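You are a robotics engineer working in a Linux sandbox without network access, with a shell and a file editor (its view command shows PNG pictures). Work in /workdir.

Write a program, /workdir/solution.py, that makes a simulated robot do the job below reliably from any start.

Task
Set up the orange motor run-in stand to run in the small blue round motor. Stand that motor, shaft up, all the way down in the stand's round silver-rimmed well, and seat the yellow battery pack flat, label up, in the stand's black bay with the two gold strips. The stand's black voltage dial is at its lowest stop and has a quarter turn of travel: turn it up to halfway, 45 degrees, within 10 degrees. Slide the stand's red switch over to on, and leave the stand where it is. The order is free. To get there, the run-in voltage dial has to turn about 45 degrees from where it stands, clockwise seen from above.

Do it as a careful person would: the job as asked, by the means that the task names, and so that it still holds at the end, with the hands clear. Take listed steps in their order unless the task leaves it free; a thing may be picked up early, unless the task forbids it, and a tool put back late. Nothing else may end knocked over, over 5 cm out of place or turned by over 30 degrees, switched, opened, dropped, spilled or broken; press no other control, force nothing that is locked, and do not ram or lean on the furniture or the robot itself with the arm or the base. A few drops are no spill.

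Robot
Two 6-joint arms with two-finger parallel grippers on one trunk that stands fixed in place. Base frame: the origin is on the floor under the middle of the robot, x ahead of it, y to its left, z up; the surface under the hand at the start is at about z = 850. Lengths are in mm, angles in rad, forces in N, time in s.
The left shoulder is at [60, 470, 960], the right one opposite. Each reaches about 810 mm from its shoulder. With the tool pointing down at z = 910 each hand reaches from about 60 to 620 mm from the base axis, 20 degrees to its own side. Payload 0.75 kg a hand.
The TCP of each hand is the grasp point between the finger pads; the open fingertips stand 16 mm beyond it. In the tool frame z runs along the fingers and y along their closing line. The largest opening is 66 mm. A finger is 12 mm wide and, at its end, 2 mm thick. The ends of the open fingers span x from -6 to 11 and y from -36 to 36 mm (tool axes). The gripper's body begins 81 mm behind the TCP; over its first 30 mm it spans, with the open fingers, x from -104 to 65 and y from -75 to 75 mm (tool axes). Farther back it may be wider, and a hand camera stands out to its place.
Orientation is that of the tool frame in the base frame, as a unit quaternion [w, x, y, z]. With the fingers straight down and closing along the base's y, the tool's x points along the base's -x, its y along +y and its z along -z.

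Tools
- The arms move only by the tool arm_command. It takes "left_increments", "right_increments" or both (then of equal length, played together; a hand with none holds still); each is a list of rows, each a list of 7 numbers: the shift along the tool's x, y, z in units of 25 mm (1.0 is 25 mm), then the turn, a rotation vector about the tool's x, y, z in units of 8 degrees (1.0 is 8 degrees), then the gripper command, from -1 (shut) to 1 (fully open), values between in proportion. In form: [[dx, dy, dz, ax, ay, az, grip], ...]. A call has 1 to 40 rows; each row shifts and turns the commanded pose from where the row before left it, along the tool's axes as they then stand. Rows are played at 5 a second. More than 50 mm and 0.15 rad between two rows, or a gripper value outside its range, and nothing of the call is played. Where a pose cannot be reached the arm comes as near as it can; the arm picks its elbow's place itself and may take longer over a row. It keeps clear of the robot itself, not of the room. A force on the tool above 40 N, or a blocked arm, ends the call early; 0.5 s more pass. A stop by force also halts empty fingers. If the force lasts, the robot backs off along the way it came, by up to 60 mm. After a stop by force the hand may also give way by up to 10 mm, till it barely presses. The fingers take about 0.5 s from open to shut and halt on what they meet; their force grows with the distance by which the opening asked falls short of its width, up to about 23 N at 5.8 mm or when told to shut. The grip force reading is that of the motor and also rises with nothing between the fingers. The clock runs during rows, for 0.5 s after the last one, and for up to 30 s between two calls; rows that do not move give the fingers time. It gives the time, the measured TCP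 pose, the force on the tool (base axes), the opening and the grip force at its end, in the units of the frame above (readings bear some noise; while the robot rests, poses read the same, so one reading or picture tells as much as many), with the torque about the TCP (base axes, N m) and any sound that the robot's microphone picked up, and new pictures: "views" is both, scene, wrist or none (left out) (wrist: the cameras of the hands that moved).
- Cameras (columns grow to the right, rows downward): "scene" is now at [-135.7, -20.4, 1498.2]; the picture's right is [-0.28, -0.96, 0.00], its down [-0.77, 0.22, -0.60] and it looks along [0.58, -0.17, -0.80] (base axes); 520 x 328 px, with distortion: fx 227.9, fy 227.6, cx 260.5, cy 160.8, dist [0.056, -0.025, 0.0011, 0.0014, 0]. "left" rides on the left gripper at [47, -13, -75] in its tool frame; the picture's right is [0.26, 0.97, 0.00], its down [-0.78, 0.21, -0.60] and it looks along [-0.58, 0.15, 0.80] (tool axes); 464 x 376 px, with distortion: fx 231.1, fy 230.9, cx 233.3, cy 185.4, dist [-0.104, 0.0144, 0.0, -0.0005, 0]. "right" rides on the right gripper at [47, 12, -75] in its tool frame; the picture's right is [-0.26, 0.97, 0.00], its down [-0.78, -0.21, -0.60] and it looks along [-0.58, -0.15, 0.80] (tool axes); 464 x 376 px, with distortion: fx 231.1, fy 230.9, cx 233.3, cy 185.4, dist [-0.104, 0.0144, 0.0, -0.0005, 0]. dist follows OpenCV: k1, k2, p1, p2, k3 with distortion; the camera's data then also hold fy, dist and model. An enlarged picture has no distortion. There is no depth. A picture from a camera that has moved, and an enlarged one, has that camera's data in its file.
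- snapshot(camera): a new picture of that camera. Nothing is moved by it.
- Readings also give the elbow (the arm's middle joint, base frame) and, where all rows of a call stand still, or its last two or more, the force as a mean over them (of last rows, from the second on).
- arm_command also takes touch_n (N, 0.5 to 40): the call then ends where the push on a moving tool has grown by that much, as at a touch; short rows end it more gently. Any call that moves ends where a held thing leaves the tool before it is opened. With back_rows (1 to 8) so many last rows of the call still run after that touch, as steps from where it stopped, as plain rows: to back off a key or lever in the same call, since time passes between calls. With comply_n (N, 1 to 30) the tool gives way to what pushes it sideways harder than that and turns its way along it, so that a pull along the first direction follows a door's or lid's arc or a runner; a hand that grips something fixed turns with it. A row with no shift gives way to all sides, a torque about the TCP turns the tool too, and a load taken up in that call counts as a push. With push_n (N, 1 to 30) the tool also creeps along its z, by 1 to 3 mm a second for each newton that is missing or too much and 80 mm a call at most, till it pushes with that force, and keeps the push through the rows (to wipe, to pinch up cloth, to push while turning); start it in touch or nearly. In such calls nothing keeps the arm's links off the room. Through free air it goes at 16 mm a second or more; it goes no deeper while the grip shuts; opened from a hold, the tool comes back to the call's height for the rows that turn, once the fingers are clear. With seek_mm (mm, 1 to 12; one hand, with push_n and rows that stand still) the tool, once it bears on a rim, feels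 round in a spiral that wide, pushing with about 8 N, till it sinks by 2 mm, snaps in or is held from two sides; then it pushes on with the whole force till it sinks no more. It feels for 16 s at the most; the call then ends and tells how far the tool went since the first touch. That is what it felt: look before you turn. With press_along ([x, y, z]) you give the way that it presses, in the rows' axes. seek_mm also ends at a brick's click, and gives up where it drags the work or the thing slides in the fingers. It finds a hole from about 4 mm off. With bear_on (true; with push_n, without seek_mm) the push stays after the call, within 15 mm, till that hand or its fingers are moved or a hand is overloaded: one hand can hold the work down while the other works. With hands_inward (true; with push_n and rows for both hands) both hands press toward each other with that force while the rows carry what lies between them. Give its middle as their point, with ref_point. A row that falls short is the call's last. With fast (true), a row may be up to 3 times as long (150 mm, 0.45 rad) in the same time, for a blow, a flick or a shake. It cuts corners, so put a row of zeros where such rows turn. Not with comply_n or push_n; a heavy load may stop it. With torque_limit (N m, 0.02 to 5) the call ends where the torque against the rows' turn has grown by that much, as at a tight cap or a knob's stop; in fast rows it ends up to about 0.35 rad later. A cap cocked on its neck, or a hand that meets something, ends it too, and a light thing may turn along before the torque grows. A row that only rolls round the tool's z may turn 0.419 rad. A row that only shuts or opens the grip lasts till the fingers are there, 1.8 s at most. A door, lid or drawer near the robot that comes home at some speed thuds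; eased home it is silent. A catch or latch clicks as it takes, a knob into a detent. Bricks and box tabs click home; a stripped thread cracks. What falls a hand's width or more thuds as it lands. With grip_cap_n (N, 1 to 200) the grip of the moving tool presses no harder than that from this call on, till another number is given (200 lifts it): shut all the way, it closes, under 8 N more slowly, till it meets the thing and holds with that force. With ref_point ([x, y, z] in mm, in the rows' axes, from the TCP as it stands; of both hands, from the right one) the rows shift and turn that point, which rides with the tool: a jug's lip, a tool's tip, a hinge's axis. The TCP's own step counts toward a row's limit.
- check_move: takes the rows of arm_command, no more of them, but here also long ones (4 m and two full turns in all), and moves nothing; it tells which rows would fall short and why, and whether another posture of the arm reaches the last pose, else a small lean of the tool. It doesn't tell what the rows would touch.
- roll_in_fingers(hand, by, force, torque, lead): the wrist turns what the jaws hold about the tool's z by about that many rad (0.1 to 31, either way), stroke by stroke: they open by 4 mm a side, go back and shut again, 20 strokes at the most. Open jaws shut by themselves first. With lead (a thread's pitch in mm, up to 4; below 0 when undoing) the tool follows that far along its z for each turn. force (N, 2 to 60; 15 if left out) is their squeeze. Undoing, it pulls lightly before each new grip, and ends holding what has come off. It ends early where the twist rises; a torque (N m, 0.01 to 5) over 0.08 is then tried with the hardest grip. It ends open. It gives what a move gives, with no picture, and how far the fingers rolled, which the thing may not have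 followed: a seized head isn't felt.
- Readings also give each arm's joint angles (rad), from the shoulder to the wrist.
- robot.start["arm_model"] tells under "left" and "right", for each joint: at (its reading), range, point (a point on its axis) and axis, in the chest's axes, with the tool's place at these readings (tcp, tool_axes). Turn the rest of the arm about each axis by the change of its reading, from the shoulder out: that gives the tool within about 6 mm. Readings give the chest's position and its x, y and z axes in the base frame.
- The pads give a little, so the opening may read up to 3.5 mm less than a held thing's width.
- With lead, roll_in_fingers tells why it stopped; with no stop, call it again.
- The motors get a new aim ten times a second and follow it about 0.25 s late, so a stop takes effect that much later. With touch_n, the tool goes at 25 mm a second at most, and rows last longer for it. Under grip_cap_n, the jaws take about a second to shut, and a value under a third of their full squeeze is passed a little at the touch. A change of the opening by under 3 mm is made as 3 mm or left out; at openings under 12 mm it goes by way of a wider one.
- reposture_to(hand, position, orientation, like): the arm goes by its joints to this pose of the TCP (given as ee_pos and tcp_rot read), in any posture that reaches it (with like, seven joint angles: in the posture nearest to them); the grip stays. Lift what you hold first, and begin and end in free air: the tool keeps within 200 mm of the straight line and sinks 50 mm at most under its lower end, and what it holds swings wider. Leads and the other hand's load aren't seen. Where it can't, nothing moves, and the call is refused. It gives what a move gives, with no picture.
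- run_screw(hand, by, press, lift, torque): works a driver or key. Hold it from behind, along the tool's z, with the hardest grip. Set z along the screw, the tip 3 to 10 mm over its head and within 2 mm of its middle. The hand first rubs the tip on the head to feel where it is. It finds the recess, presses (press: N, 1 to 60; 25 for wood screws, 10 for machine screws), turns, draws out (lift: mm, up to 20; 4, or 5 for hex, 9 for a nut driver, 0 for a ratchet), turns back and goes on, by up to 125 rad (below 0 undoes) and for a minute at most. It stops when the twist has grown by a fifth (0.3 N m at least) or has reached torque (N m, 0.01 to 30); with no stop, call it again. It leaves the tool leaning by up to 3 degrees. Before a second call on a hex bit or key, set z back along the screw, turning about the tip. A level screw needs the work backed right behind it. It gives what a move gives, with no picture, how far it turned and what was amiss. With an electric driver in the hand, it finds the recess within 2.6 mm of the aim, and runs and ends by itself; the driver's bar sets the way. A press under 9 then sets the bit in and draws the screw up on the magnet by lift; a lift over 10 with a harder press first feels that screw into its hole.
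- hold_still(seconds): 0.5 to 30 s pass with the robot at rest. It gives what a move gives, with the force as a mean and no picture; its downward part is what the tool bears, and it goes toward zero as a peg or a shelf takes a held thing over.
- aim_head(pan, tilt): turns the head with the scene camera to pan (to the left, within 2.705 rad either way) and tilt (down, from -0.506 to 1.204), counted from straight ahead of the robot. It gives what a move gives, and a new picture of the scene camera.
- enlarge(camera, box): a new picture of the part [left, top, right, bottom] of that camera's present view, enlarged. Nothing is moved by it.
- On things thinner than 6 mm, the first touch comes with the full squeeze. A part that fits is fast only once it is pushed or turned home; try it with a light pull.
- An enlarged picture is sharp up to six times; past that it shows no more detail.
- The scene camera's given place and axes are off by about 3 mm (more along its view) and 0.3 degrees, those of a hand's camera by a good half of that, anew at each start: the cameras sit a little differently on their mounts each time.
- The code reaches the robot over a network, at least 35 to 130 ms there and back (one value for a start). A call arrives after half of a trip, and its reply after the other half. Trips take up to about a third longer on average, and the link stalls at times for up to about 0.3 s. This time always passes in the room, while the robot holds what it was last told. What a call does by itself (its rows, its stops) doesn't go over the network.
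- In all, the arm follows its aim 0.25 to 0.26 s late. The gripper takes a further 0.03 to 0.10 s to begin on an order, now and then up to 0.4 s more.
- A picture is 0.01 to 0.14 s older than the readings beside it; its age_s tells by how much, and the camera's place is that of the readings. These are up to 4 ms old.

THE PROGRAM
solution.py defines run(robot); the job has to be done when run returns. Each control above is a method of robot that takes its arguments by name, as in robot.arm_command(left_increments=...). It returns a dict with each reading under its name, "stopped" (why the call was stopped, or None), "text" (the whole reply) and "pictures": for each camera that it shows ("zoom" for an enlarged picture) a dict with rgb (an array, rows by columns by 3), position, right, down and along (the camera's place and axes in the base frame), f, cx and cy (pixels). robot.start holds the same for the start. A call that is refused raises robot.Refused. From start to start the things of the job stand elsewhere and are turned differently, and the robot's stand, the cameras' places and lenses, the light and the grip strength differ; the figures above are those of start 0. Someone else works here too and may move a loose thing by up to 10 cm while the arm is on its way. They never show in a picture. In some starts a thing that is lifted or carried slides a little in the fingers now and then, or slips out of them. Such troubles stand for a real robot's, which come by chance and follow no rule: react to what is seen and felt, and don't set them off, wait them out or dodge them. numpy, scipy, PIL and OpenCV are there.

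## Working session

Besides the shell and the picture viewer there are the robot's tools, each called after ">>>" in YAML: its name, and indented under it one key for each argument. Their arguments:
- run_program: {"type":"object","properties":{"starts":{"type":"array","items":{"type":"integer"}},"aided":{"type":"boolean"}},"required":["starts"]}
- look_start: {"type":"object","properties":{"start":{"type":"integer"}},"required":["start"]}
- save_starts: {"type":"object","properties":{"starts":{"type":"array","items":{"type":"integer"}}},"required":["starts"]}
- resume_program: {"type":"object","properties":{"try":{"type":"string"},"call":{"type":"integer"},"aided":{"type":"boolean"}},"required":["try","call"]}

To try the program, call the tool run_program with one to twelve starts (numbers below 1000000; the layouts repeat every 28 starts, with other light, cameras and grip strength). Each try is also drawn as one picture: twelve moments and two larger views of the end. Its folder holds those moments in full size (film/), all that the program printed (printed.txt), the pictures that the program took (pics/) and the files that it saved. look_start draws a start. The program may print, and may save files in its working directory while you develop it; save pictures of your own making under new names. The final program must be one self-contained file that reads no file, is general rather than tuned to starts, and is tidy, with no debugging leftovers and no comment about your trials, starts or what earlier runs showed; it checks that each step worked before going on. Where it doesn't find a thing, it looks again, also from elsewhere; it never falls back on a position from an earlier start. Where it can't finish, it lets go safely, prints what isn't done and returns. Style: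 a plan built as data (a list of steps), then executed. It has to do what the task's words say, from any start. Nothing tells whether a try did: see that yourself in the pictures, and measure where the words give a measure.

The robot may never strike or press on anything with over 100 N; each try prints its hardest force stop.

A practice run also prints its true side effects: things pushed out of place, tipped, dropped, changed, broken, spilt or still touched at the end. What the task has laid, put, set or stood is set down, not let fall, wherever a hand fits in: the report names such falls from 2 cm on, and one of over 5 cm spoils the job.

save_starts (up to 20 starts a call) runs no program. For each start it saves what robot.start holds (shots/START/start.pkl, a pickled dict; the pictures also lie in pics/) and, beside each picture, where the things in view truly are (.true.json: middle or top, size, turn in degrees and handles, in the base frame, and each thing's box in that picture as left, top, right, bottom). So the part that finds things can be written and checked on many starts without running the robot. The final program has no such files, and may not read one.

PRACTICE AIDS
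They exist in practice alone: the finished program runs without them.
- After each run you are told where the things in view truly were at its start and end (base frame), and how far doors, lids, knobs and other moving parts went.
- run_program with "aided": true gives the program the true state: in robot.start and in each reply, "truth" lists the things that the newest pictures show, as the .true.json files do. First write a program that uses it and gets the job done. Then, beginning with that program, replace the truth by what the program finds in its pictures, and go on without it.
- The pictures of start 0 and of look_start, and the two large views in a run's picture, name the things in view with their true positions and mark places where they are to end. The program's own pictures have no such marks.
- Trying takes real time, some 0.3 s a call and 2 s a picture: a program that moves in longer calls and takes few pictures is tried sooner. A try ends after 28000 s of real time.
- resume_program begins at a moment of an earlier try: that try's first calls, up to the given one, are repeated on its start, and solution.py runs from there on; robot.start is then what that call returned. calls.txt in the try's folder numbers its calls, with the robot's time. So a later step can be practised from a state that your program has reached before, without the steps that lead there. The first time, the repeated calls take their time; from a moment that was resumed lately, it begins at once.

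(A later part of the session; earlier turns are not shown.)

```bash
cd /workdir && ls && wc -l src/*.py && cat src/a_vision.py
```

```text
ba.py
ba2.py
ba3.py
build.sh
cal.py
cal2.py
dv.py
ed.py
j1.py
j2.py
kin.py
lib.py
mont.py
old.py
pics
q1.py
q10.py
q2.py
q3.py
q4.py
q5.py
q6.py
q7.py
q8.py
q9.py
res.pkl
runs
shots
sm.py
solution.py
src
src_v1
src_v2
start0
t1.py
t10.py
t11.py
t12.py
t2.py
t3.py
t4.py
t5.py
t6.py
t7.py
t8.py
t9.py
tab.py
v
vis.py
  311 src/a_vision.py
  249 src/b_models.py
  205 src/c_arm.py
  480 src/d_job.py
  102 src/z_dev.py
 1347 total
"""Sets up the motor run-in stand: motor in the well, pack in the bay, dial to halfway, switch on.

The head camera finds the things. The hands are then steered by their own cameras: outline models of the
stand, the motor and the pack are laid on each picture, so that the arm's own errors drop out.
Poses are 4 x 4 matrices, lengths are in mm, and angles are in degrees except those of the joints.
"""
from collections import namedtuple
from itertools import product

import cv2
import numpy as np
from scipy.ndimage import map_coordinates, maximum_filter
from scipy.spatial.transform import Rotation

TABLE = 850.0


class Trouble(Exception):
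    """A step did not work out; it can be tried again."""


# ---------------------------------------------------------------- geometry

inv = np.linalg.inv
norm = np.linalg.norm


def pose(rotation=None, position=(0, 0, 0)):
    T = np.eye(4)
    T[:3, :3] = np.eye(3) if rotation is None else rotation
    T[:3, 3] = position
    return T


def shift(x=0.0, y=0.0, z=0.0):
    return pose(None, (x, y, z))


def about(axis, radians):
    return cv2.Rodrigues(np.asarray(axis, float) * radians)[0]


def turn(axis, degrees):
    return pose(about(np.eye(3)["xyz".index(axis)], np.radians(degrees)))


def rotation_vector(matrix):
    return Rotation.from_matrix(matrix[:3, :3]).as_rotvec()


def apply(T, points):
    return np.asarray(points, float) @ T[:3, :3].T + T[:3, 3]


def nudge(T, step):
    return pose(about(step[3:], 1) @ T[:3, :3], T[:3, 3] + step[:3])


def angle_between(u, v):
    return np.arctan2(norm(np.cross(u, v)), u @ v)


def angle_about(axis, u, v):
    return np.arctan2(axis @ np.cross(u, v), u @ v - (axis @ u) * (axis @ v))


def tilt(T):
    return np.degrees(np.arccos(np.clip(T[2, 2], -1, 1)))


def between(A, B, share):
    """The pose that lies a share of the way from A to B."""
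    return nudge(A, share * np.r_[B[:3, 3] - A[:3, 3], rotation_vector(B @ inv(A))])


def apart(A, B):
    """The distance and the angle between two poses."""
    return norm(A[:3, 3] - B[:3, 3]), np.degrees(norm(rotation_vector(inv(A) @ B)))


def box(x, y, half_x, half_y, *heights):
    return np.array([(x + i * half_x, y + j * half_y, z) for z in heights for i in (-1, 1) for j in (-1, 1)], float)


def ring(x, y, radius, *heights):
    a = np.linspace(0, 2 * np.pi, 40, endpoint=False)
    return np.vstack([np.c_[x + radius * np.cos(a), y + radius * np.sin(a), np.full(len(a), z)] for z in heights])


def rounded_box(half_x, half_y, low, high, radius):
    a, e = np.meshgrid(np.radians([0, 30, 60, 90]), np.radians([0, 22, 45, 68, 90]))
    corner = np.c_[half_x - radius + radius * (np.cos(a) * np.cos(e)).ravel(),
                   half_y - radius + radius * (np.sin(a) * np.cos(e)).ravel(),
                   high - radius + radius * np.sin(e).ravel()]
    corner = np.vstack([corner, corner[:4] * [1, 1, 0] + [0, 0, low]])
    return np.vstack([corner * [i, j, 1] for i in (-1, 1) for j in (-1, 1)])


# ---------------------------------------------------------------- pictures

# For each colour: its range of hues, and how strong it has to be as a share of the brightness.
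HUES = {"orange": (12, 48, 0.25), "yellow": (30, 82, 0.21), "blue": (205, 250, 0.7), "any": (0, 360, 0.42)}


def white_balance(picture):
    """Gains that make the grey parts of a whole picture grey."""
    rgb = cv2.blur(picture["rgb"], (5, 5)).reshape(-1, 3).astype(np.float32)
    level = rgb.mean(1)
    grey = rgb[(level > 30) & (level < 220) & (np.ptp(rgb, axis=1) < 0.35 * level)]
    if len(grey) < 100:
        return np.ones(3, np.float32)
    return 1 / np.median(grey / grey.mean(1, keepdims=True), 0)


class View:
    """A picture with its camera. `blind` lists solids that hide what lies behind them."""

    def __init__(self, picture, gains=None, blind=()):
        axes = np.array([picture[k] for k in ("right", "down", "along")]).T
        self.T = pose(Rotation.from_matrix(axes).as_matrix(), picture["position"])
        self.focal = np.array([picture["f"], picture.get("fy", picture["f"])], float)
        self.centre = np.array([picture["cx"], picture["cy"]], float)
        self.dist = np.array(picture.get("dist", np.zeros(5)), float)
        self.size = np.array(picture["rgb"].shape[1::-1])
        self.gains = white_balance(picture) if gains is None else gains
        self.blind = list(blind)
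        self.rgb = cv2.GaussianBlur(picture["rgb"].astype(np.float32), (0, 0), 0.7) * self.gains
        r, g, b = np.moveaxis(self.rgb, 2, 0)
        light = (r + g + b) / 3
        self.channel = {"orange": r - b, "yellow": g - b - 0.85 * (r - g), "blue": 2 * b - r - g, "red": r - g,
                        "any": np.ptp(self.rgb, axis=2), "light": light, "log light": 30 * np.log(light + 8)}
        self.channel["yellow per light"] = 100 * self.channel["yellow"] / (light + 25)

    def eye(self, T):
        """The camera's place in the frame T."""
        return apply(inv(T), self.T[:3, 3])

    def flat(self, points):
        local = (np.asarray(points, float) - self.T[:3, 3]) @ self.T[:3, :3]
        return local[..., :2] / np.maximum(local[..., 2:], 1.0)

    def project(self, points):
        flat = self.flat(points)
        x, y = flat[..., 0], flat[..., 1]
        k1, k2, p1, p2, k3 = self.dist
        rr = np.minimum(x * x + y * y, 3.0)
        gain = 1 + rr * (k1 + rr * (k2 + rr * k3))
        bent = np.stack([x * gain + 2 * p1 * x * y + p2 * (rr + 2 * x * x),
                         y * gain + 2 * p2 * x * y + p1 * (rr + 2 * y * y)], -1)
        return bent * self.focal + self.centre

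    def on_level(self, pixels, height):
        """Where the rays through the pixels meet a level plane."""
        flat = (np.asarray(pixels, float).reshape(-1, 1, 2) - self.centre) / self.focal
        flat = cv2.undistortPoints(flat, np.eye(3), self.dist)[:, 0]
        rays = np.c_[flat, np.ones(len(flat))] @ self.T[:3, :3].T
        return self.T[:3, 3] + rays * (height - self.T[2, 3]) / np.minimum(rays[:, 2:], -0.02)

    def scale(self, point):
        """Pixels per mm at a point."""
        return self.focal[0] / norm(point - self.T[:3, 3])

    def sample(self, name, pixels):
        return map_coordinates(self.channel[name], [pixels[..., 1], pixels[..., 0]], order=1, mode="nearest")

    def slopes(self, name):
        """How a channel, smoothed, grows downward and to the right."""
        if ("slopes", name) not in self.channel:
            self.channel["slopes", name] = np.gradient(cv2.GaussianBlur(self.channel[name], (0, 0), 2.5))
        return self.channel["slopes", name]

    def shows(self, pixels, margin=3):
        return ((pixels >= margin) & (pixels <= self.size - 1 - margin)).all(-1)

    def outline(self, solid):
        """Those of a convex solid's points that make up its outline, in order."""
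        return solid[cv2.convexHull(self.flat(solid).astype(np.float32) * 1000, returnPoints=False)[:, 0]]

    def depth_inside(self, solid, points):
        """How many pixels inside a solid's outline the points appear (negative: outside)."""
        corners = self.flat(self.outline(solid))
        sides = np.roll(corners, -1, 0) - corners
        inward = np.c_[-sides[:, 1], sides[:, 0]] / (norm(sides, axis=1)[:, None] + 1e-12)
        return (self.flat(points) @ inward.T - (corners * inward).sum(1)).min(1) * self.focal[0]

    def paint(self, solid, without=()):
        """The mask of a solid's outline, less those of others."""
        mask = np.zeros(self.size[::-1], np.uint8)
        for part, value in [(solid, 1)] + [(part, 0) for part in without]:
            corners = np.clip(self.project(self.outline(part)), -3000, 3000)
            cv2.fillPoly(mask, [np.round(corners * 8).astype(np.int32)], value, shift=3)
        return mask > 0

    def mask(self, colour):
        low, high, strength = HUES[colour]
        hue, _, value = np.moveaxis(cv2.cvtColor(self.rgb, cv2.COLOR_RGB2HSV), 2, 0)
        return (hue >= low) & (hue <= high) & (self.channel[colour] > strength * np.maximum(value, 50))

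    def patches(self, colour, height, smallest, largest, gap=2.5):
        """Patches of a colour, each as its place on a level plane and its pixels; areas are in square mm."""
        mask = self.mask(colour).astype(np.uint8)
        middle = self.on_level(self.size / 2, height)[0]
        reach = int(np.clip(round(gap * self.scale(middle)), 1, 8))
        count, labels = cv2.connectedComponents(cv2.dilate(mask, np.ones((reach + 1, reach + 1), np.uint8)))
        labels *= mask
        found = []
        for label in np.nonzero(np.bincount(labels.ravel(), minlength=count)[1:] >= 6)[0] + 1:
            pixels = np.argwhere(labels == label)[:, ::-1]
            place = self.on_level(pixels.mean(0), height)[0]
            if smallest <= len(pixels) / self.scale(place) ** 2 <= largest:
                found.append((place, pixels))
        return found


# The outline of a convex solid that has more (sign 1) or less (sign -1) of a colour than what is round it.
Edge = namedtuple("Edge", "solid colour sign within hidden_by weight", defaults=((), (), 1.0))
Sighting = namedtuple("Sighting", "score pose")


def best_of(sightings):
    return max(sightings, key=lambda sighting: sighting.score)


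def edge_points(view, T, edge, spacing=4.0):
    """Points along the visible part of an outline, with their pixels and outward normals."""
    corners = view.outline(apply(T, edge.solid))
    closed = np.vstack([corners, corners[:1]])
    run = np.r_[0, np.cumsum(norm(np.diff(view.flat(closed), axis=0), axis=1))] * view.focal[0]
    count = int(np.clip(run[-1] / spacing, 12, 300))
    at = (np.arange(count) + 0.4) * run[-1] / count
    k = np.clip(np.searchsorted(run, at) - 1, 0, len(corners) - 1)
    side = closed[k + 1] - closed[k]
    points = closed[k] + side * ((at - run[k]) / (run[k + 1] - run[k] + 1e-9))[:, None]
    pixels = view.project(points)
    along = view.project(points + side * 0.01) - pixels
    along /= norm(along, axis=1)[:, None] + 1e-12
    keep = view.shows(pixels) & (np.abs(view.flat(points)).max(1) < 1.5)
    for solid in edge.within:
        keep &= view.depth_inside(apply(T, solid), points) > 1.5
    for solid in [apply(T, solid) for solid in edge.hidden_by] + view.blind:
        keep &= view.depth_inside(solid, points) < -2.5
    return points[keep], pixels[keep], np.c_[along[:, 1], -along[:, 0]][keep]


def find_edges(view, T, edges, reach):
    """Searches across the outlines; gives their points, where these were found, normals, strengths and weights."""
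    steps = np.arange(-reach - 1.5, reach + 1.6, 0.5)
    offsets = steps[2:-2]
    found = []
    for edge in edges:
        points, pixels, normals = edge_points(view, T, edge)
        lines = pixels[:, None] + steps[None, :, None] * normals[:, None]
        aside = np.c_[-normals[:, 1], normals[:, 0]][:, None]
        profile = sum(view.sample(edge.colour, lines + k * aside) for k in (-1, 0, 1)) / 3
        drop = edge.sign * (profile[:, :-4] - profile[:, 4:])
        best = np.argmax(drop[:, 1:-1] * np.exp(-0.5 * (offsets[1:-1] / (reach + 1)) ** 2), 1) + 1
        rows = np.arange(len(points))
        for _ in range(2):
            best = np.clip(best + np.argmax([drop[rows, best + k] for k in (-1, 0, 1)], 0) - 1, 1, len(offsets) - 2)
        a, b, c = (drop[rows, best + k] for k in (-1, 0, 1))
        offset = offsets[best] + 0.25 * np.clip((a - c) / np.minimum(a - 2 * b + c, -1e-6), -2, 2)
        strength = np.clip((b - 5) / 15, 0, 1) * (b >= np.maximum(a, c))
        found.append((points, pixels + offset[:, None] * normals, normals, strength, np.full(len(b), edge.weight)))
    return [np.concatenate(column) for column in zip(*found)]


def fit(view, guess, edges, reaches, loose, start=None):
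    """Lays a model's outlines on a picture; gives its pose and the share of the outlines that agree.

    `reaches` are the search widths (pixels) of the passes, `loose` is how far the guess may be off:
    sideways and in height (mm), in tilt and in heading (degrees).
    """
    T = guess if start is None else start
    prior = 1 / np.square(np.r_[loose[0], loose[0], loose[1], np.radians([loose[2], loose[2], loose[3]])])
    probes = np.diag([0.1] * 3 + [1e-3] * 3)
    for reach in reaches:
        points, pixels, normals, strength, weight = find_edges(view, T, edges, reach)
        if len(points) < 15:
            return T, 0.0
        local = apply(inv(T), points)

        def miss(P):
            return ((view.project(apply(P, local)) - pixels) * normals).sum(1)

        for narrowing in (1.0, 0.5, 0.3):
            error = miss(T)
            slope = np.stack([(miss(nudge(T, d)) - error) / d.sum() for d in probes], 1)
            w = weight * strength / (1 + (error / (narrowing * reach)) ** 2) ** 2
            off = np.r_[T[:3, 3] - guess[:3, 3], rotation_vector(T @ inv(guess))]
            T = nudge(T, -np.linalg.solve(slope.T @ (slope * w[:, None]) + np.diag(prior),
                                          slope.T @ (w * error) + prior * off))
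    return T, float(np.average((np.abs(miss(T)) < 1.5) * np.minimum(3 * strength, 1), weights=weight))


def swung(view, guess, edges, most):
    """The three poses in which the outlines meet the most edges, as if the camera had swung by `most` mm at most."""
    eye = view.T[:3, 3]
    steps = np.arange(-1, 1.001, 3 / (most * view.scale(guess[:3, 3])))
    grid = np.stack(np.meshgrid(steps, steps, [-0.6, 0, 0.6]), -1) * most / norm(guess[:3, 3] - eye)
    swings = Rotation.from_rotvec(grid.reshape(-1, 3) @ view.T[:3, :3].T).as_matrix()
    score = np.zeros(len(swings))
    for edge in edges:
        points, _, normals = edge_points(view, guess, edge, 8.0)
        pixels = view.project((points - eye) @ swings.transpose(0, 2, 1) + eye)
        x, y = np.moveaxis(np.clip(np.round(pixels), 0, view.size - 1).astype(int), -1, 0)
        down, right = view.slopes(edge.colour)
        drop = -edge.sign * (right[y, x] * normals[:, 0] + down[y, x] * normals[:, 1])
        score += edge.weight * np.tanh(drop / 4).sum(1)
    peaks = np.nonzero(score == maximum_filter(score.reshape(grid.shape[:3]), 5).ravel())[0]
    return [Sighting(score[k], pose(swings[k], eye - swings[k] @ eye) @ guess)
            for k in peaks[np.argsort(-score[peaks])[:3]]]
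```

```bash
cd /workdir && cat src/b_models.py src/c_arm.py
```

```text
# ---------------------------------------------------------------- the things

HEADINGS = [turn("z", a) for a in range(0, 360, 15)]


class Thing:
    """A model of something to be seen.

    `rests` are the poses in which it can lie on a level support, and `patch_area` bounds the patch of its colour.
    `coloured(eye)` gives the solid that shows that colour and those that cover some of it, `edges(eye)` its outlines.
    """

    def closely(self, view, guess, T, loose):
        """A fit from a pose T that is nearly right."""
        return fit(view, guess, self.edges(view.eye(guess)), (6, 4, 3, 2), loose, T)

    def turned_round(self, T):
        """The pose that has the same outline as T, but lies the other way round."""
        return T @ turn("z", 180)

    def marks(self, view, T):
        """What speaks for a pose, apart from its outlines."""
        return 0.0


class Part(Thing):
    """A loose thing that has a seat on the stand.

    It can rest on each of its `faces`.
    It goes in at `seat` turned by any of `spins`, with `play` mm to spare; `seat_rim` is `seat_depth` above that.
    """

    def nearest_alike(self, T, other):
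        """Of the poses that look the same as T, the nearest to another."""
        return min((T @ spin for spin in self.spins), key=lambda alike: apart(alike, other)[1])

    def face_down(self, T):
        return max(self.faces, key=lambda face: face[2, :3] @ T[2, :3])

    def is_seated(self, stand, T):
        off = self.nearest_alike(inv(stand @ self.seat) @ T, np.eye(4))
        return norm(off[:2, 3]) < 4 and abs(off[2, 3]) < 3.5 and tilt(off) < 7 and apart(off, np.eye(4))[1] < 16


class Stand(Thing):
    """Origin: under its middle. x is to the right and y away from someone who reads its lettering."""
    name, colour, height = "stand", "orange", 26.0
    patch_area = (6000, 32000)
    rests = [turn("z", a) for a in range(0, 360, 10)]
    PLATE, DIAL, HALFWAY, SWITCH, TRAVEL = 26.0, (4.0, -26.0), 90.0, (-47.0, -28.6), 8.0
    body = rounded_box(75, 54.9, 6.7, PLATE, 4.1)
    display = box(0, 22, 25.85, 13.8, 25.6, 26)
    bay = rounded_box(19.75, 28.75, PLATE, 36.8, 1) + [-50, 14, 0]
    mouth = box(-50, 14, 17, 26, 36.8)
    well = ring(48, 20, 17, PLATE, 41.6)
    dial = ring(*DIAL, 10.8, PLATE, 42.1)
    slot = box(-43, SWITCH[1], 8.95, 4.5, PLATE)
    knob = rounded_box(3.9, 3.7, PLATE, 34, 0.8) + [*SWITCH, 0]
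    knob_way = np.vstack([knob, knob + [TRAVEL, 0, 0]])
    surface = np.vstack([[(x, y, 26) for x in range(-75, 76, 5) for y in range(-55, 56, 5)], well[40:], dial[40:],
                         [(x, y, 37) for x in (-70, -50, -30) for y in range(-15, 44, 4)]])

    def under(self, T, point, margin=0.0):
        """Whether the stand at T is under a point."""
        return bool((np.abs(apply(inv(T), point)[:2]) < np.array([75, 55]) + margin).all())

    def coloured(self, eye):
        return self.body, [self.display, self.bay, self.dial, self.well[40:]]

    def edges(self, eye):
        tall = [self.bay, self.well, self.dial]
        return [Edge(self.body, "orange", 1, (), tall + [self.knob_way]),
                Edge(self.display, "orange", -1, [self.body], tall),
                Edge(self.bay, "orange", -1, [self.body], [self.display, self.dial, self.knob_way, self.slot]),
                Edge(self.dial, "orange", -1, [self.body], [self.display, self.bay, self.well]),
                Edge(self.well[40:], "orange", -1, [self.body], [self.display, self.dial]),
                Edge(ring(*self.DIAL, 6.7, 42.1), "light", 1),
                Edge(box(-57, 14, 2.1, 20.1, 27.6), "orange", 1, [self.mouth]),
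                Edge(box(-43, 14, 2.1, 20.1, 27.6), "orange", 1, [self.mouth])]

    def pointer(self, view, T):
        """The direction of the dial's white pointer, anticlockwise from the stand's x."""
        angles = np.arange(0.0, 360.0, 1.0)
        rays = np.c_[np.cos(np.radians(angles)), np.sin(np.radians(angles)), np.zeros(len(angles))]
        light = sum(view.sample("light", view.project(apply(T, rays * radius + [*self.DIAL, 42.3])))
                    for radius in (8.0, 8.6, 9.2)) / 3
        light -= np.median(light)
        if light.max() < 15:
            raise Trouble("the dial's pointer can't be seen")
        near = np.argmax(light) + np.arange(-10, 11)
        return float(np.average(near, weights=np.maximum(light[near % 360] - light.max() / 2, 0)))

    def slider(self, view, T):
        """How far the red switch stands from off."""
        places = np.arange(-2.0, self.TRAVEL + 2.1, 0.2)
        contrast = []
        for place in places:
            _, pixels, normals = edge_points(view, T @ shift(place), Edge(self.knob, "red", 1), 2.0)
            drop = view.sample("red", pixels - 1.5 * normals) - view.sample("red", pixels + 1.5 * normals)
            contrast.append(drop.mean() if len(drop) > 8 else 0.0)
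        if max(contrast) < 15:
            raise Trouble("the switch can't be seen")
        return float(places[np.argmax(contrast)])


class Motor(Part):
    """Origin: under its middle, with z along the shaft and x towards a screw hole.

    It makes contact only with its screw holes in line with the two gold pads in the well.
    """
    name, colour, round = "motor", "blue", True
    seat, seat_depth, seat_rim = shift(48, 20, Stand.PLATE), 16.0, ring(48, 20, 14.2, 42)[::4]
    height, radius, grip_point = 31.2, 12.2, (0, 0, 25.5)
    spins, play = [np.eye(4), turn("z", 180)], 0.9
    patch_area = (40, 620)
    solid = ring(0, 0, radius, 0, height)
    sleeve = ring(0, 0, 12.5, 8.2, 26.15)
    head = ring(0, 0, 12.5, 26.15, height)
    foot = ring(0, 0, 12.5, 0, 8.2)
    holes = [ring(8.5, 0, 1.2, height), ring(-8.5, 0, 1.2, height),
             ring(0, 7.66, 1.8, height + 0.15), ring(0, -7.66, 1.8, height + 0.15)]
    shaft = np.vstack([ring(0, 0, 3.2, height, 33.2), ring(0, 0, 1.2, 43)])
    faces = [np.eye(4), shift(-15, 0, 12.2) @ turn("y", 90), shift(15, 0, 12.2) @ turn("y", -90)]
    rests = faces[:1] + [heading @ face for heading, face in product(HEADINGS, faces[1:2])]

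    def coloured(self, eye):
        return self.sleeve, [self.head] if eye[2] > 26 else [self.foot] if eye[2] < 8 else []

    def edges(self, eye):
        sleeve, covers = self.coloured(eye)
        return [Edge(sleeve, "blue", 1, (), covers, 0.3)] + [Edge(cover, "blue", -1, [sleeve]) for cover in covers]

    def turned_round(self, T):
        return T @ shift(z=34.35) @ turn("y", 180) if tilt(T) > 45 else T

    def marks(self, view, T):
        """How clearly the gold tabs show at its foot."""
        return view.channel["yellow per light"][view.paint(apply(T, ring(0, 0, 13, 0, 4.1)))].max(initial=0) / 50

    def closely(self, view, guess, T, loose):
        """Where it stands with its top in view, its screw holes and vents tell how the motor is spun."""
        eye = view.eye(guess)
        if tilt(guess) > 45 or eye[2] < self.height + 0.2 * norm(eye):
            return super().closely(view, guess, T, loose)
        edges = self.edges(eye) + [Edge(hole, "light", -1, (), [self.shaft]) for hole in self.holes]
        edges.append(Edge(ring(0, 0, 11.32, self.height), "light", 1, (), [self.shaft], 0.3))
        angles = np.arange(0, 90, 2)
        holes = np.array([hole.mean(0) for hole in self.holes])
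        light = view.sample("light", view.project([apply(T @ turn("z", a), holes) for a in angles]))
        darkest = angles[np.argmin(light.sum(1))]
        spins = [turn("z", darkest), turn("z", darkest - 90)]
        return max((fit(view, guess @ spin, edges, (8, 5, 3, 2), (*loose[:3], 20), T @ spin)
                    for spin in spins if apart(T @ spin, guess)[1] < 25 + 5 * loose[3]),
                   key=lambda found: found[1], default=(T, 0.0))


class Pack(Part):
    """Origin: under its middle, with z out of the label and y towards the terminal end."""
    name, colour, round = "battery pack", "yellow", False
    seat, seat_depth, seat_rim = shift(-50, 14, 28), 9.0, Stand.mouth[[0, 2, 3, 1]]
    height, radius, grip_point = 17.0, 28.0, (0, 0, 14.5)
    spins, play = [np.eye(4)], 1.3
    patch_area = (200, 2200)
    solid = rounded_box(15, 24.05, 0.4, height, 1.45)
    label = box(0, -6.58, 13.25, 15.58, height)
    end = np.array([(x, 24.1, z) for x in (-13.5, 13.5) for z in (1.5, 15)])
    faces = [np.eye(4), shift(z=17) @ turn("y", 180),
             shift(-8.5, 0, 15) @ turn("y", 90), shift(8.5, 0, 15) @ turn("y", -90),
             shift(0, 8.5, 24) @ turn("x", 90), shift(0, -8.5, 24) @ turn("x", -90)]
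    rests = [heading @ face for heading, face in product(HEADINGS, faces)]

    def coloured(self, eye):
        ends = [self.end * [1, np.sign(eye[1]), 1]] * int(abs(eye[1]) > 25)
        return self.solid, ends + [self.label] * int(eye[2] > self.height + 5)

    def edges(self, eye):
        solid, covers = self.coloured(eye)
        return [Edge(solid, "yellow per light", 1)] + [
            Edge(cover, "yellow per light" if cover is self.label else "log light", -1) for cover in covers]


STAND, MOTOR, PACK = Stand(), Motor(), Pack()


def painted(view, thing, T):
    solid, covers = thing.coloured(view.eye(T))
    return view.paint(apply(T, solid), [apply(T, cover) for cover in covers] + view.blind)


def overlap(a, b):
    return (a & b).sum() / max((a | b).sum(), 1)


def patch_mask(view, pixels):
    mask = np.zeros(view.size[::-1], bool)
    mask[pixels[:, 1], pixels[:, 0]] = True
    return mask


def laid_on(view, thing, T, pixels):
    """T, shifted level so that the thing's coloured part is centred on the pixels."""
    for _ in range(2):
        middle = apply(T, (0, 0, thing.height / 2))
        shown = np.argwhere(painted(view, thing, T))[:, ::-1]
        whole = len(shown) and view.shows(shown, 1).all()
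        here, there = view.on_level([shown.mean(0) if whole else view.project(middle), pixels.mean(0)], middle[2])
        T = shift(*(there - here)) @ T
    return T


def recognise(view, thing, place, pixels, level, loose):
    """The resting pose of the thing on a level that best explains a patch of its colour, and how well it does.

    Glare may wash out much of the colour, so the likelier poses are also ranked by their outlines alone.
    """
    def refined(guess, start=None):
        T, _ = fit(view, guess, thing.edges(view.eye(guess)), (10, 6), loose, start)
        T, share = thing.closely(view, guess, T, loose)
        return Sighting((2 * share + overlap(painted(view, thing, T), patch)) / 3, T)

    patch = patch_mask(view, pixels)
    poses = [laid_on(view, thing, shift(*place[:2], level) @ rest, pixels) for rest in thing.rests]
    poses.sort(key=lambda T: -overlap(painted(view, thing, T), patch))
    starts = [(T, swung(view, T, thing.edges(view.eye(T)), 16)[0]) for k, T in enumerate(poses) if k < 8 or tilt(T) < 1]
    starts.sort(key=lambda pair: -pair[1].score)
    best = best_of([refined(T) for T in poses[:4]] + [refined(T, start.pose) for T, start in starts[:4]])
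    return max(best, refined(thing.turned_round(best.pose)), key=lambda one: one.score + thing.marks(view, one.pose))


def track(view, thing, guess, loose):
    """The pose of a thing near a guess. Where the outlines agree poorly, the fit begins anew from round about."""
    best, best_share = thing.closely(view, guess, guess, loose)
    edges = thing.edges(view.eye(guess))
    for _, start in swung(view, guess, edges, 18) if best_share < 0.8 else []:
        T, share = thing.closely(view, guess, fit(view, guess, edges, (12, 8), loose, start)[0], loose)
        if share > best_share + 0.02:
            best, best_share = T, share
    if best_share < 0.4:
        raise Trouble(f"the {thing.name} isn't seen where it was expected")
    return best


def near_walls(view, rim):
    """Those walls under a seat's rim that hide the lower part of what stands in the seat."""
    sides = zip(rim, np.roll(rim, -1, 0))
    return [np.array([a, b, a - (0, 0, 16), b - (0, 0, 16)]) for a, b in sides
            if np.cross(b - a, view.T[:3, 3] - a)[2] < 0]


# ---------------------------------------------------------------- cameras and arms

class Camera:
    """`view` is its latest picture, and `stand` the stand's pose as this camera last saw it.

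    `DOUBT` is how far a resting pose may be off as it sees it, given as `fit` takes it.
    """
    DOUBT = (10, 0.05, 0.05, 15)

    def __init__(self, robot, name):
        self.robot, self.name = robot, name
        self.view = self.stand = None

    def blind(self):
        return []

    def look(self, reply=None):
        reply = reply or self.robot.snapshot(camera=self.name)
        self.view = View(reply["pictures"][self.name], blind=self.blind())
        return self.view

    def close_up(self, point, half, thing=None):
        """An enlarged view of what lies within `half` mm of a point. A part may be hidden by the walls of its seat."""
        size = self.view.size
        part = np.clip(2 * half * self.view.scale(point) / size[1], 1 / 6, 1) * size
        corner = np.clip(self.view.project(point) - part / 2, 0, size - part)
        reply = self.robot.enlarge(camera=self.name, box=np.round(np.r_[corner, corner + part]).astype(int).tolist())
        view = View(reply["pictures"]["zoom"], self.view.gains, self.blind())
        if isinstance(thing, Part) and self.stand is not None:
            view.blind += near_walls(view, apply(self.stand, thing.seat_rim))
        return view


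def fingers_at(heading, lean):
    """The tool with its finger pads round the origin. It leans towards the heading, the camera trailing."""
    return turn("z", heading) @ turn("y", 180 - lean) @ shift(z=-11)


def opening_for(width):
    return min(width + 26, Arm.WIDEST)


def clearance(tool, opening, shut, obstacles):
    """How far the closing fingers and the gripper's body are from a cloud of points; 0 if they touch the table."""
    corners = np.vstack([box(0, 0, 6, opening / 2 + 2, 16), box(-19.5, 0, 84.5, 75, -75, -111)])
    if apply(tool, corners)[:, 2].min() < TABLE + 2:
        return 0.0
    x, y, z = apply(inv(tool), obstacles).T
    back, aside = 16 - z, np.abs(y)
    fingers = np.max([-back, np.abs(x) - 6 - 0.2 * back, shut / 2 - aside, aside - opening / 2 - 2 - 0.33 * back], 0)
    body = np.max([z + 75, np.abs(x + 19.5) - 84.5, aside - 75], 0) - 6
    return min(fingers.min(), body.min())


class Arm(Camera):
    """One arm with its gripper and camera.

    Its joints are soft and stop short of their aim, on one side or the other of a band of play.
    The aim is therefore kept apart from the tool's pose, and is set ahead by that slack.
    """
    DOUBT = (10, 3, 2, 15)
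    JOINTS = [0, 1, 3, 4, 5, 6]
    PLAY = np.array([0.004, 0.034, 0.011, 0.004, 0.006, 0.005])
    WIDEST = 66.0

    def __init__(self, robot, side):
        super().__init__(robot, side)
        model = robot.start["arm_model"][side]
        chest = pose(np.transpose(robot.start["chest axes"]), robot.start["chest position"])
        self.at, self.range, points, axes = (np.array(model[key], float)[self.JOINTS]
                                             for key in ("at", "range", "point", "axis"))
        self.points = apply(chest, points)
        self.axes = axes @ chest[:3, :3].T / norm(axes, axis=1)[:, None]
        self.home = chest @ pose(Rotation.from_matrix(np.transpose(model["tool_axes"])).as_matrix(), model["tcp"])
        self.wrist = apply(inv(self.home), self.points[4])
        self.read(robot.start)
        self.aim, self.most_slack, self.opening = self.tool, self.PLAY / 2, self.WIDEST
        self.parked, self.load = False, None

    def read(self, reply):
        w, x, y, z = reply[f"{self.name}_tcp_rot"]
        self.tool = pose(Rotation.from_quat([x, y, z, w]).as_matrix(), reply[f"{self.name}_ee_pos"])
        self.width = reply[f"{self.name}_gripper_width"]

    def blind(self):
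        half = self.width / 2
        finger = np.vstack([box(1, half + 1, 7, 2, 17), box(0, half + 12, 18, 13, -45)])
        return [apply(self.tool, finger * [1, side, 1]) for side in (-1, 1)]

    def forward(self, joints):
        T = np.eye(4)
        for axis, point, angle in zip(self.axes, self.points, joints - self.at):
            rotation = about(axis, angle)
            T = T @ pose(rotation, point - rotation @ point)
        return T @ self.home

    def joints(self, T):
        """The joint angles for a tool pose, with the elbow and the wrist bent as they are at the start."""
        a, shoulder, elbow = self.axes, self.points[1], self.points[2]
        upper, fore, reach = shoulder - elbow, self.points[4] - elbow, apply(T, self.wrist) - shoulder
        bend = np.arccos(np.clip((upper @ upper + fore @ fore - reach @ reach) / (2 * norm(upper) * norm(fore)), -1, 1))
        q = np.zeros(6)
        q[2] = np.copysign(bend, angle_about(a[2], upper, fore)) - angle_about(a[2], upper, fore)
        q[0] = angle_about(a[0], fore - upper, reach)
        q[1] = angle_about(a[1], about(a[2], q[2]) @ fore - upper, about(a[0], -q[0]) @ reach)
        rest = (about(a[0], q[0]) @ about(a[1], q[1]) @ about(a[2], q[2])).T @ T[:3, :3]
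        along, across = self.home[:3, 2], self.home[:3, 0]
        pitch = angle_about(a[4], a[3], along)
        q[4] = np.copysign(angle_between(a[3], rest[:, 2]), pitch) - pitch
        q[3] = angle_about(a[3], about(a[4], q[4]) @ along, rest[:, 2])
        q[5] = angle_about(a[5], across, (about(a[3], q[3]) @ about(a[4], q[4])).T @ rest[:, 0])
        return (q + self.at + np.pi) % (2 * np.pi) - np.pi

    def strain(self, T):
        """0 for a tool pose that is easy for this arm, infinite for one that it can't take with room to spare."""
        reach = norm(apply(T, self.wrist) - self.points[1])
        if not 200 < reach < 585:
            return np.inf
        q = self.joints(T)
        room = min((q - self.range[:, 0]).min(), (self.range[:, 1] - q).min(), abs(q[4]) - 0.2)
        return np.inf if room < 0.15 else (max(reach - 500, 0) / 60) ** 2 + (max(0.4 - room, 0) / 0.25) ** 2

    def play(self, rows, **options):
        grip = self.opening / self.WIDEST * 2 - 1
        rows = [[*map(float, row), grip] for row in rows]
        self.parked = False
        for first in range(0, len(rows), 40):
            reply = self.robot.arm_command(**{f"{self.name}_increments": rows[first:first + 40]}, **options)
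            self.read(reply)
            if reply["stopped"]:
                self.aim, self.most_slack = self.tool, self.PLAY / 2
                raise Trouble(f"the {self.name} arm was stopped: {reply['stopped']}")

    def follow(self, path, pace):
        """Moves the tool along path(0..1), by about `pace` mm a row."""
        samples = [path(share) for share in np.linspace(0, 1, 13)]
        strides = np.array([apart(A, B) for A, B in zip(samples, samples[1:])])
        count = max(1, int(np.ceil(12 * (strides / [pace, min(4.5, pace / 3)]).max())))
        start = joints = self.joints(self.tool)
        slack, rows = self.joints(self.aim) - joints, []
        for share in np.arange(1, count + 1) / count:
            way = self.joints(path(share)) - joints
            joints = joints + way
            slack += (self.most_slack - self.PLAY * (way < 0) - slack) * np.clip(np.abs(way) / 0.002, 0, 1)
            aim = self.forward(joints + slack)
            stride, self.aim = inv(self.aim) @ aim, aim
            rows.append(np.r_[stride[:3, 3] / 25, np.degrees(rotation_vector(stride)) / 8])
        self.play(rows + [np.zeros(6)])
        slack = self.joints(self.aim) - self.joints(self.tool)
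        moved = np.abs(self.joints(self.tool) - start) > 0.002
        self.most_slack = np.where(moved & (np.abs(way) > 0.0005), slack + self.PLAY * (way < 0),
                                   np.clip(self.most_slack, slack, slack + self.PLAY))

    def move(self, target, pace=8.0):
        start = self.tool
        self.follow(lambda share: between(start, target, share), pace)

    def travel(self, target, height):
        """Rises to a height, swings over to above the target evenly in all joints, and comes down to it."""
        def raised(T):
            return shift(z=max(0, TABLE + height - T[2, 3])) @ T

        def path(share):
            T = self.forward(self.joints(start) * (1 - share) + self.joints(end) * share)
            T[2, 3] = start[2, 3] * (1 - share) + end[2, 3] * share
            return T

        if self.tool[2, 3] < TABLE + height - 5:
            self.move(raised(self.tool), 12)
        start, end = self.tool, raised(target)
        self.follow(path, 28)
        if end[2, 3] > target[2, 3] + 5:
            self.move(target, 12)

    def grip(self, opening, force=200):
        self.opening = float(np.clip(opening, 0, self.WIDEST))
        self.play([np.zeros(6)] * 4, grip_cap_n=force)

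    def open_up(self, by=26):
        """Lets go. Fingertips that are wedged between the thing and a wall are eased and drawn out first."""
        for _ in range(4):
            held = self.width
            self.grip(max(self.opening, held + by))
            if self.width > min(held + by / 2, self.opening - 2.5):
                self.load = None
                return
            self.grip(held - 1)
            self.move(shift(z=6) @ self.tool, 3)
        raise Trouble(f"the {self.name} fingers don't open")

    def lower(self, most):
        """Lowers the tool in short strokes till it no longer follows, by `most` mm at most."""
        for _ in range(int(most / 3) + 1):
            before = self.tool[2, 3]
            self.move(shift(z=-3) @ self.tool, 3)
            if before - self.tool[2, 3] < 1.3:
                break

    def park(self):
        if not self.parked:
            x, y, _ = self.points[1]
            self.travel(shift(x + 170, y * 0.85, TABLE + 240) @ fingers_at(-30 * np.sign(y), 0), 125)
            self.parked = True
```

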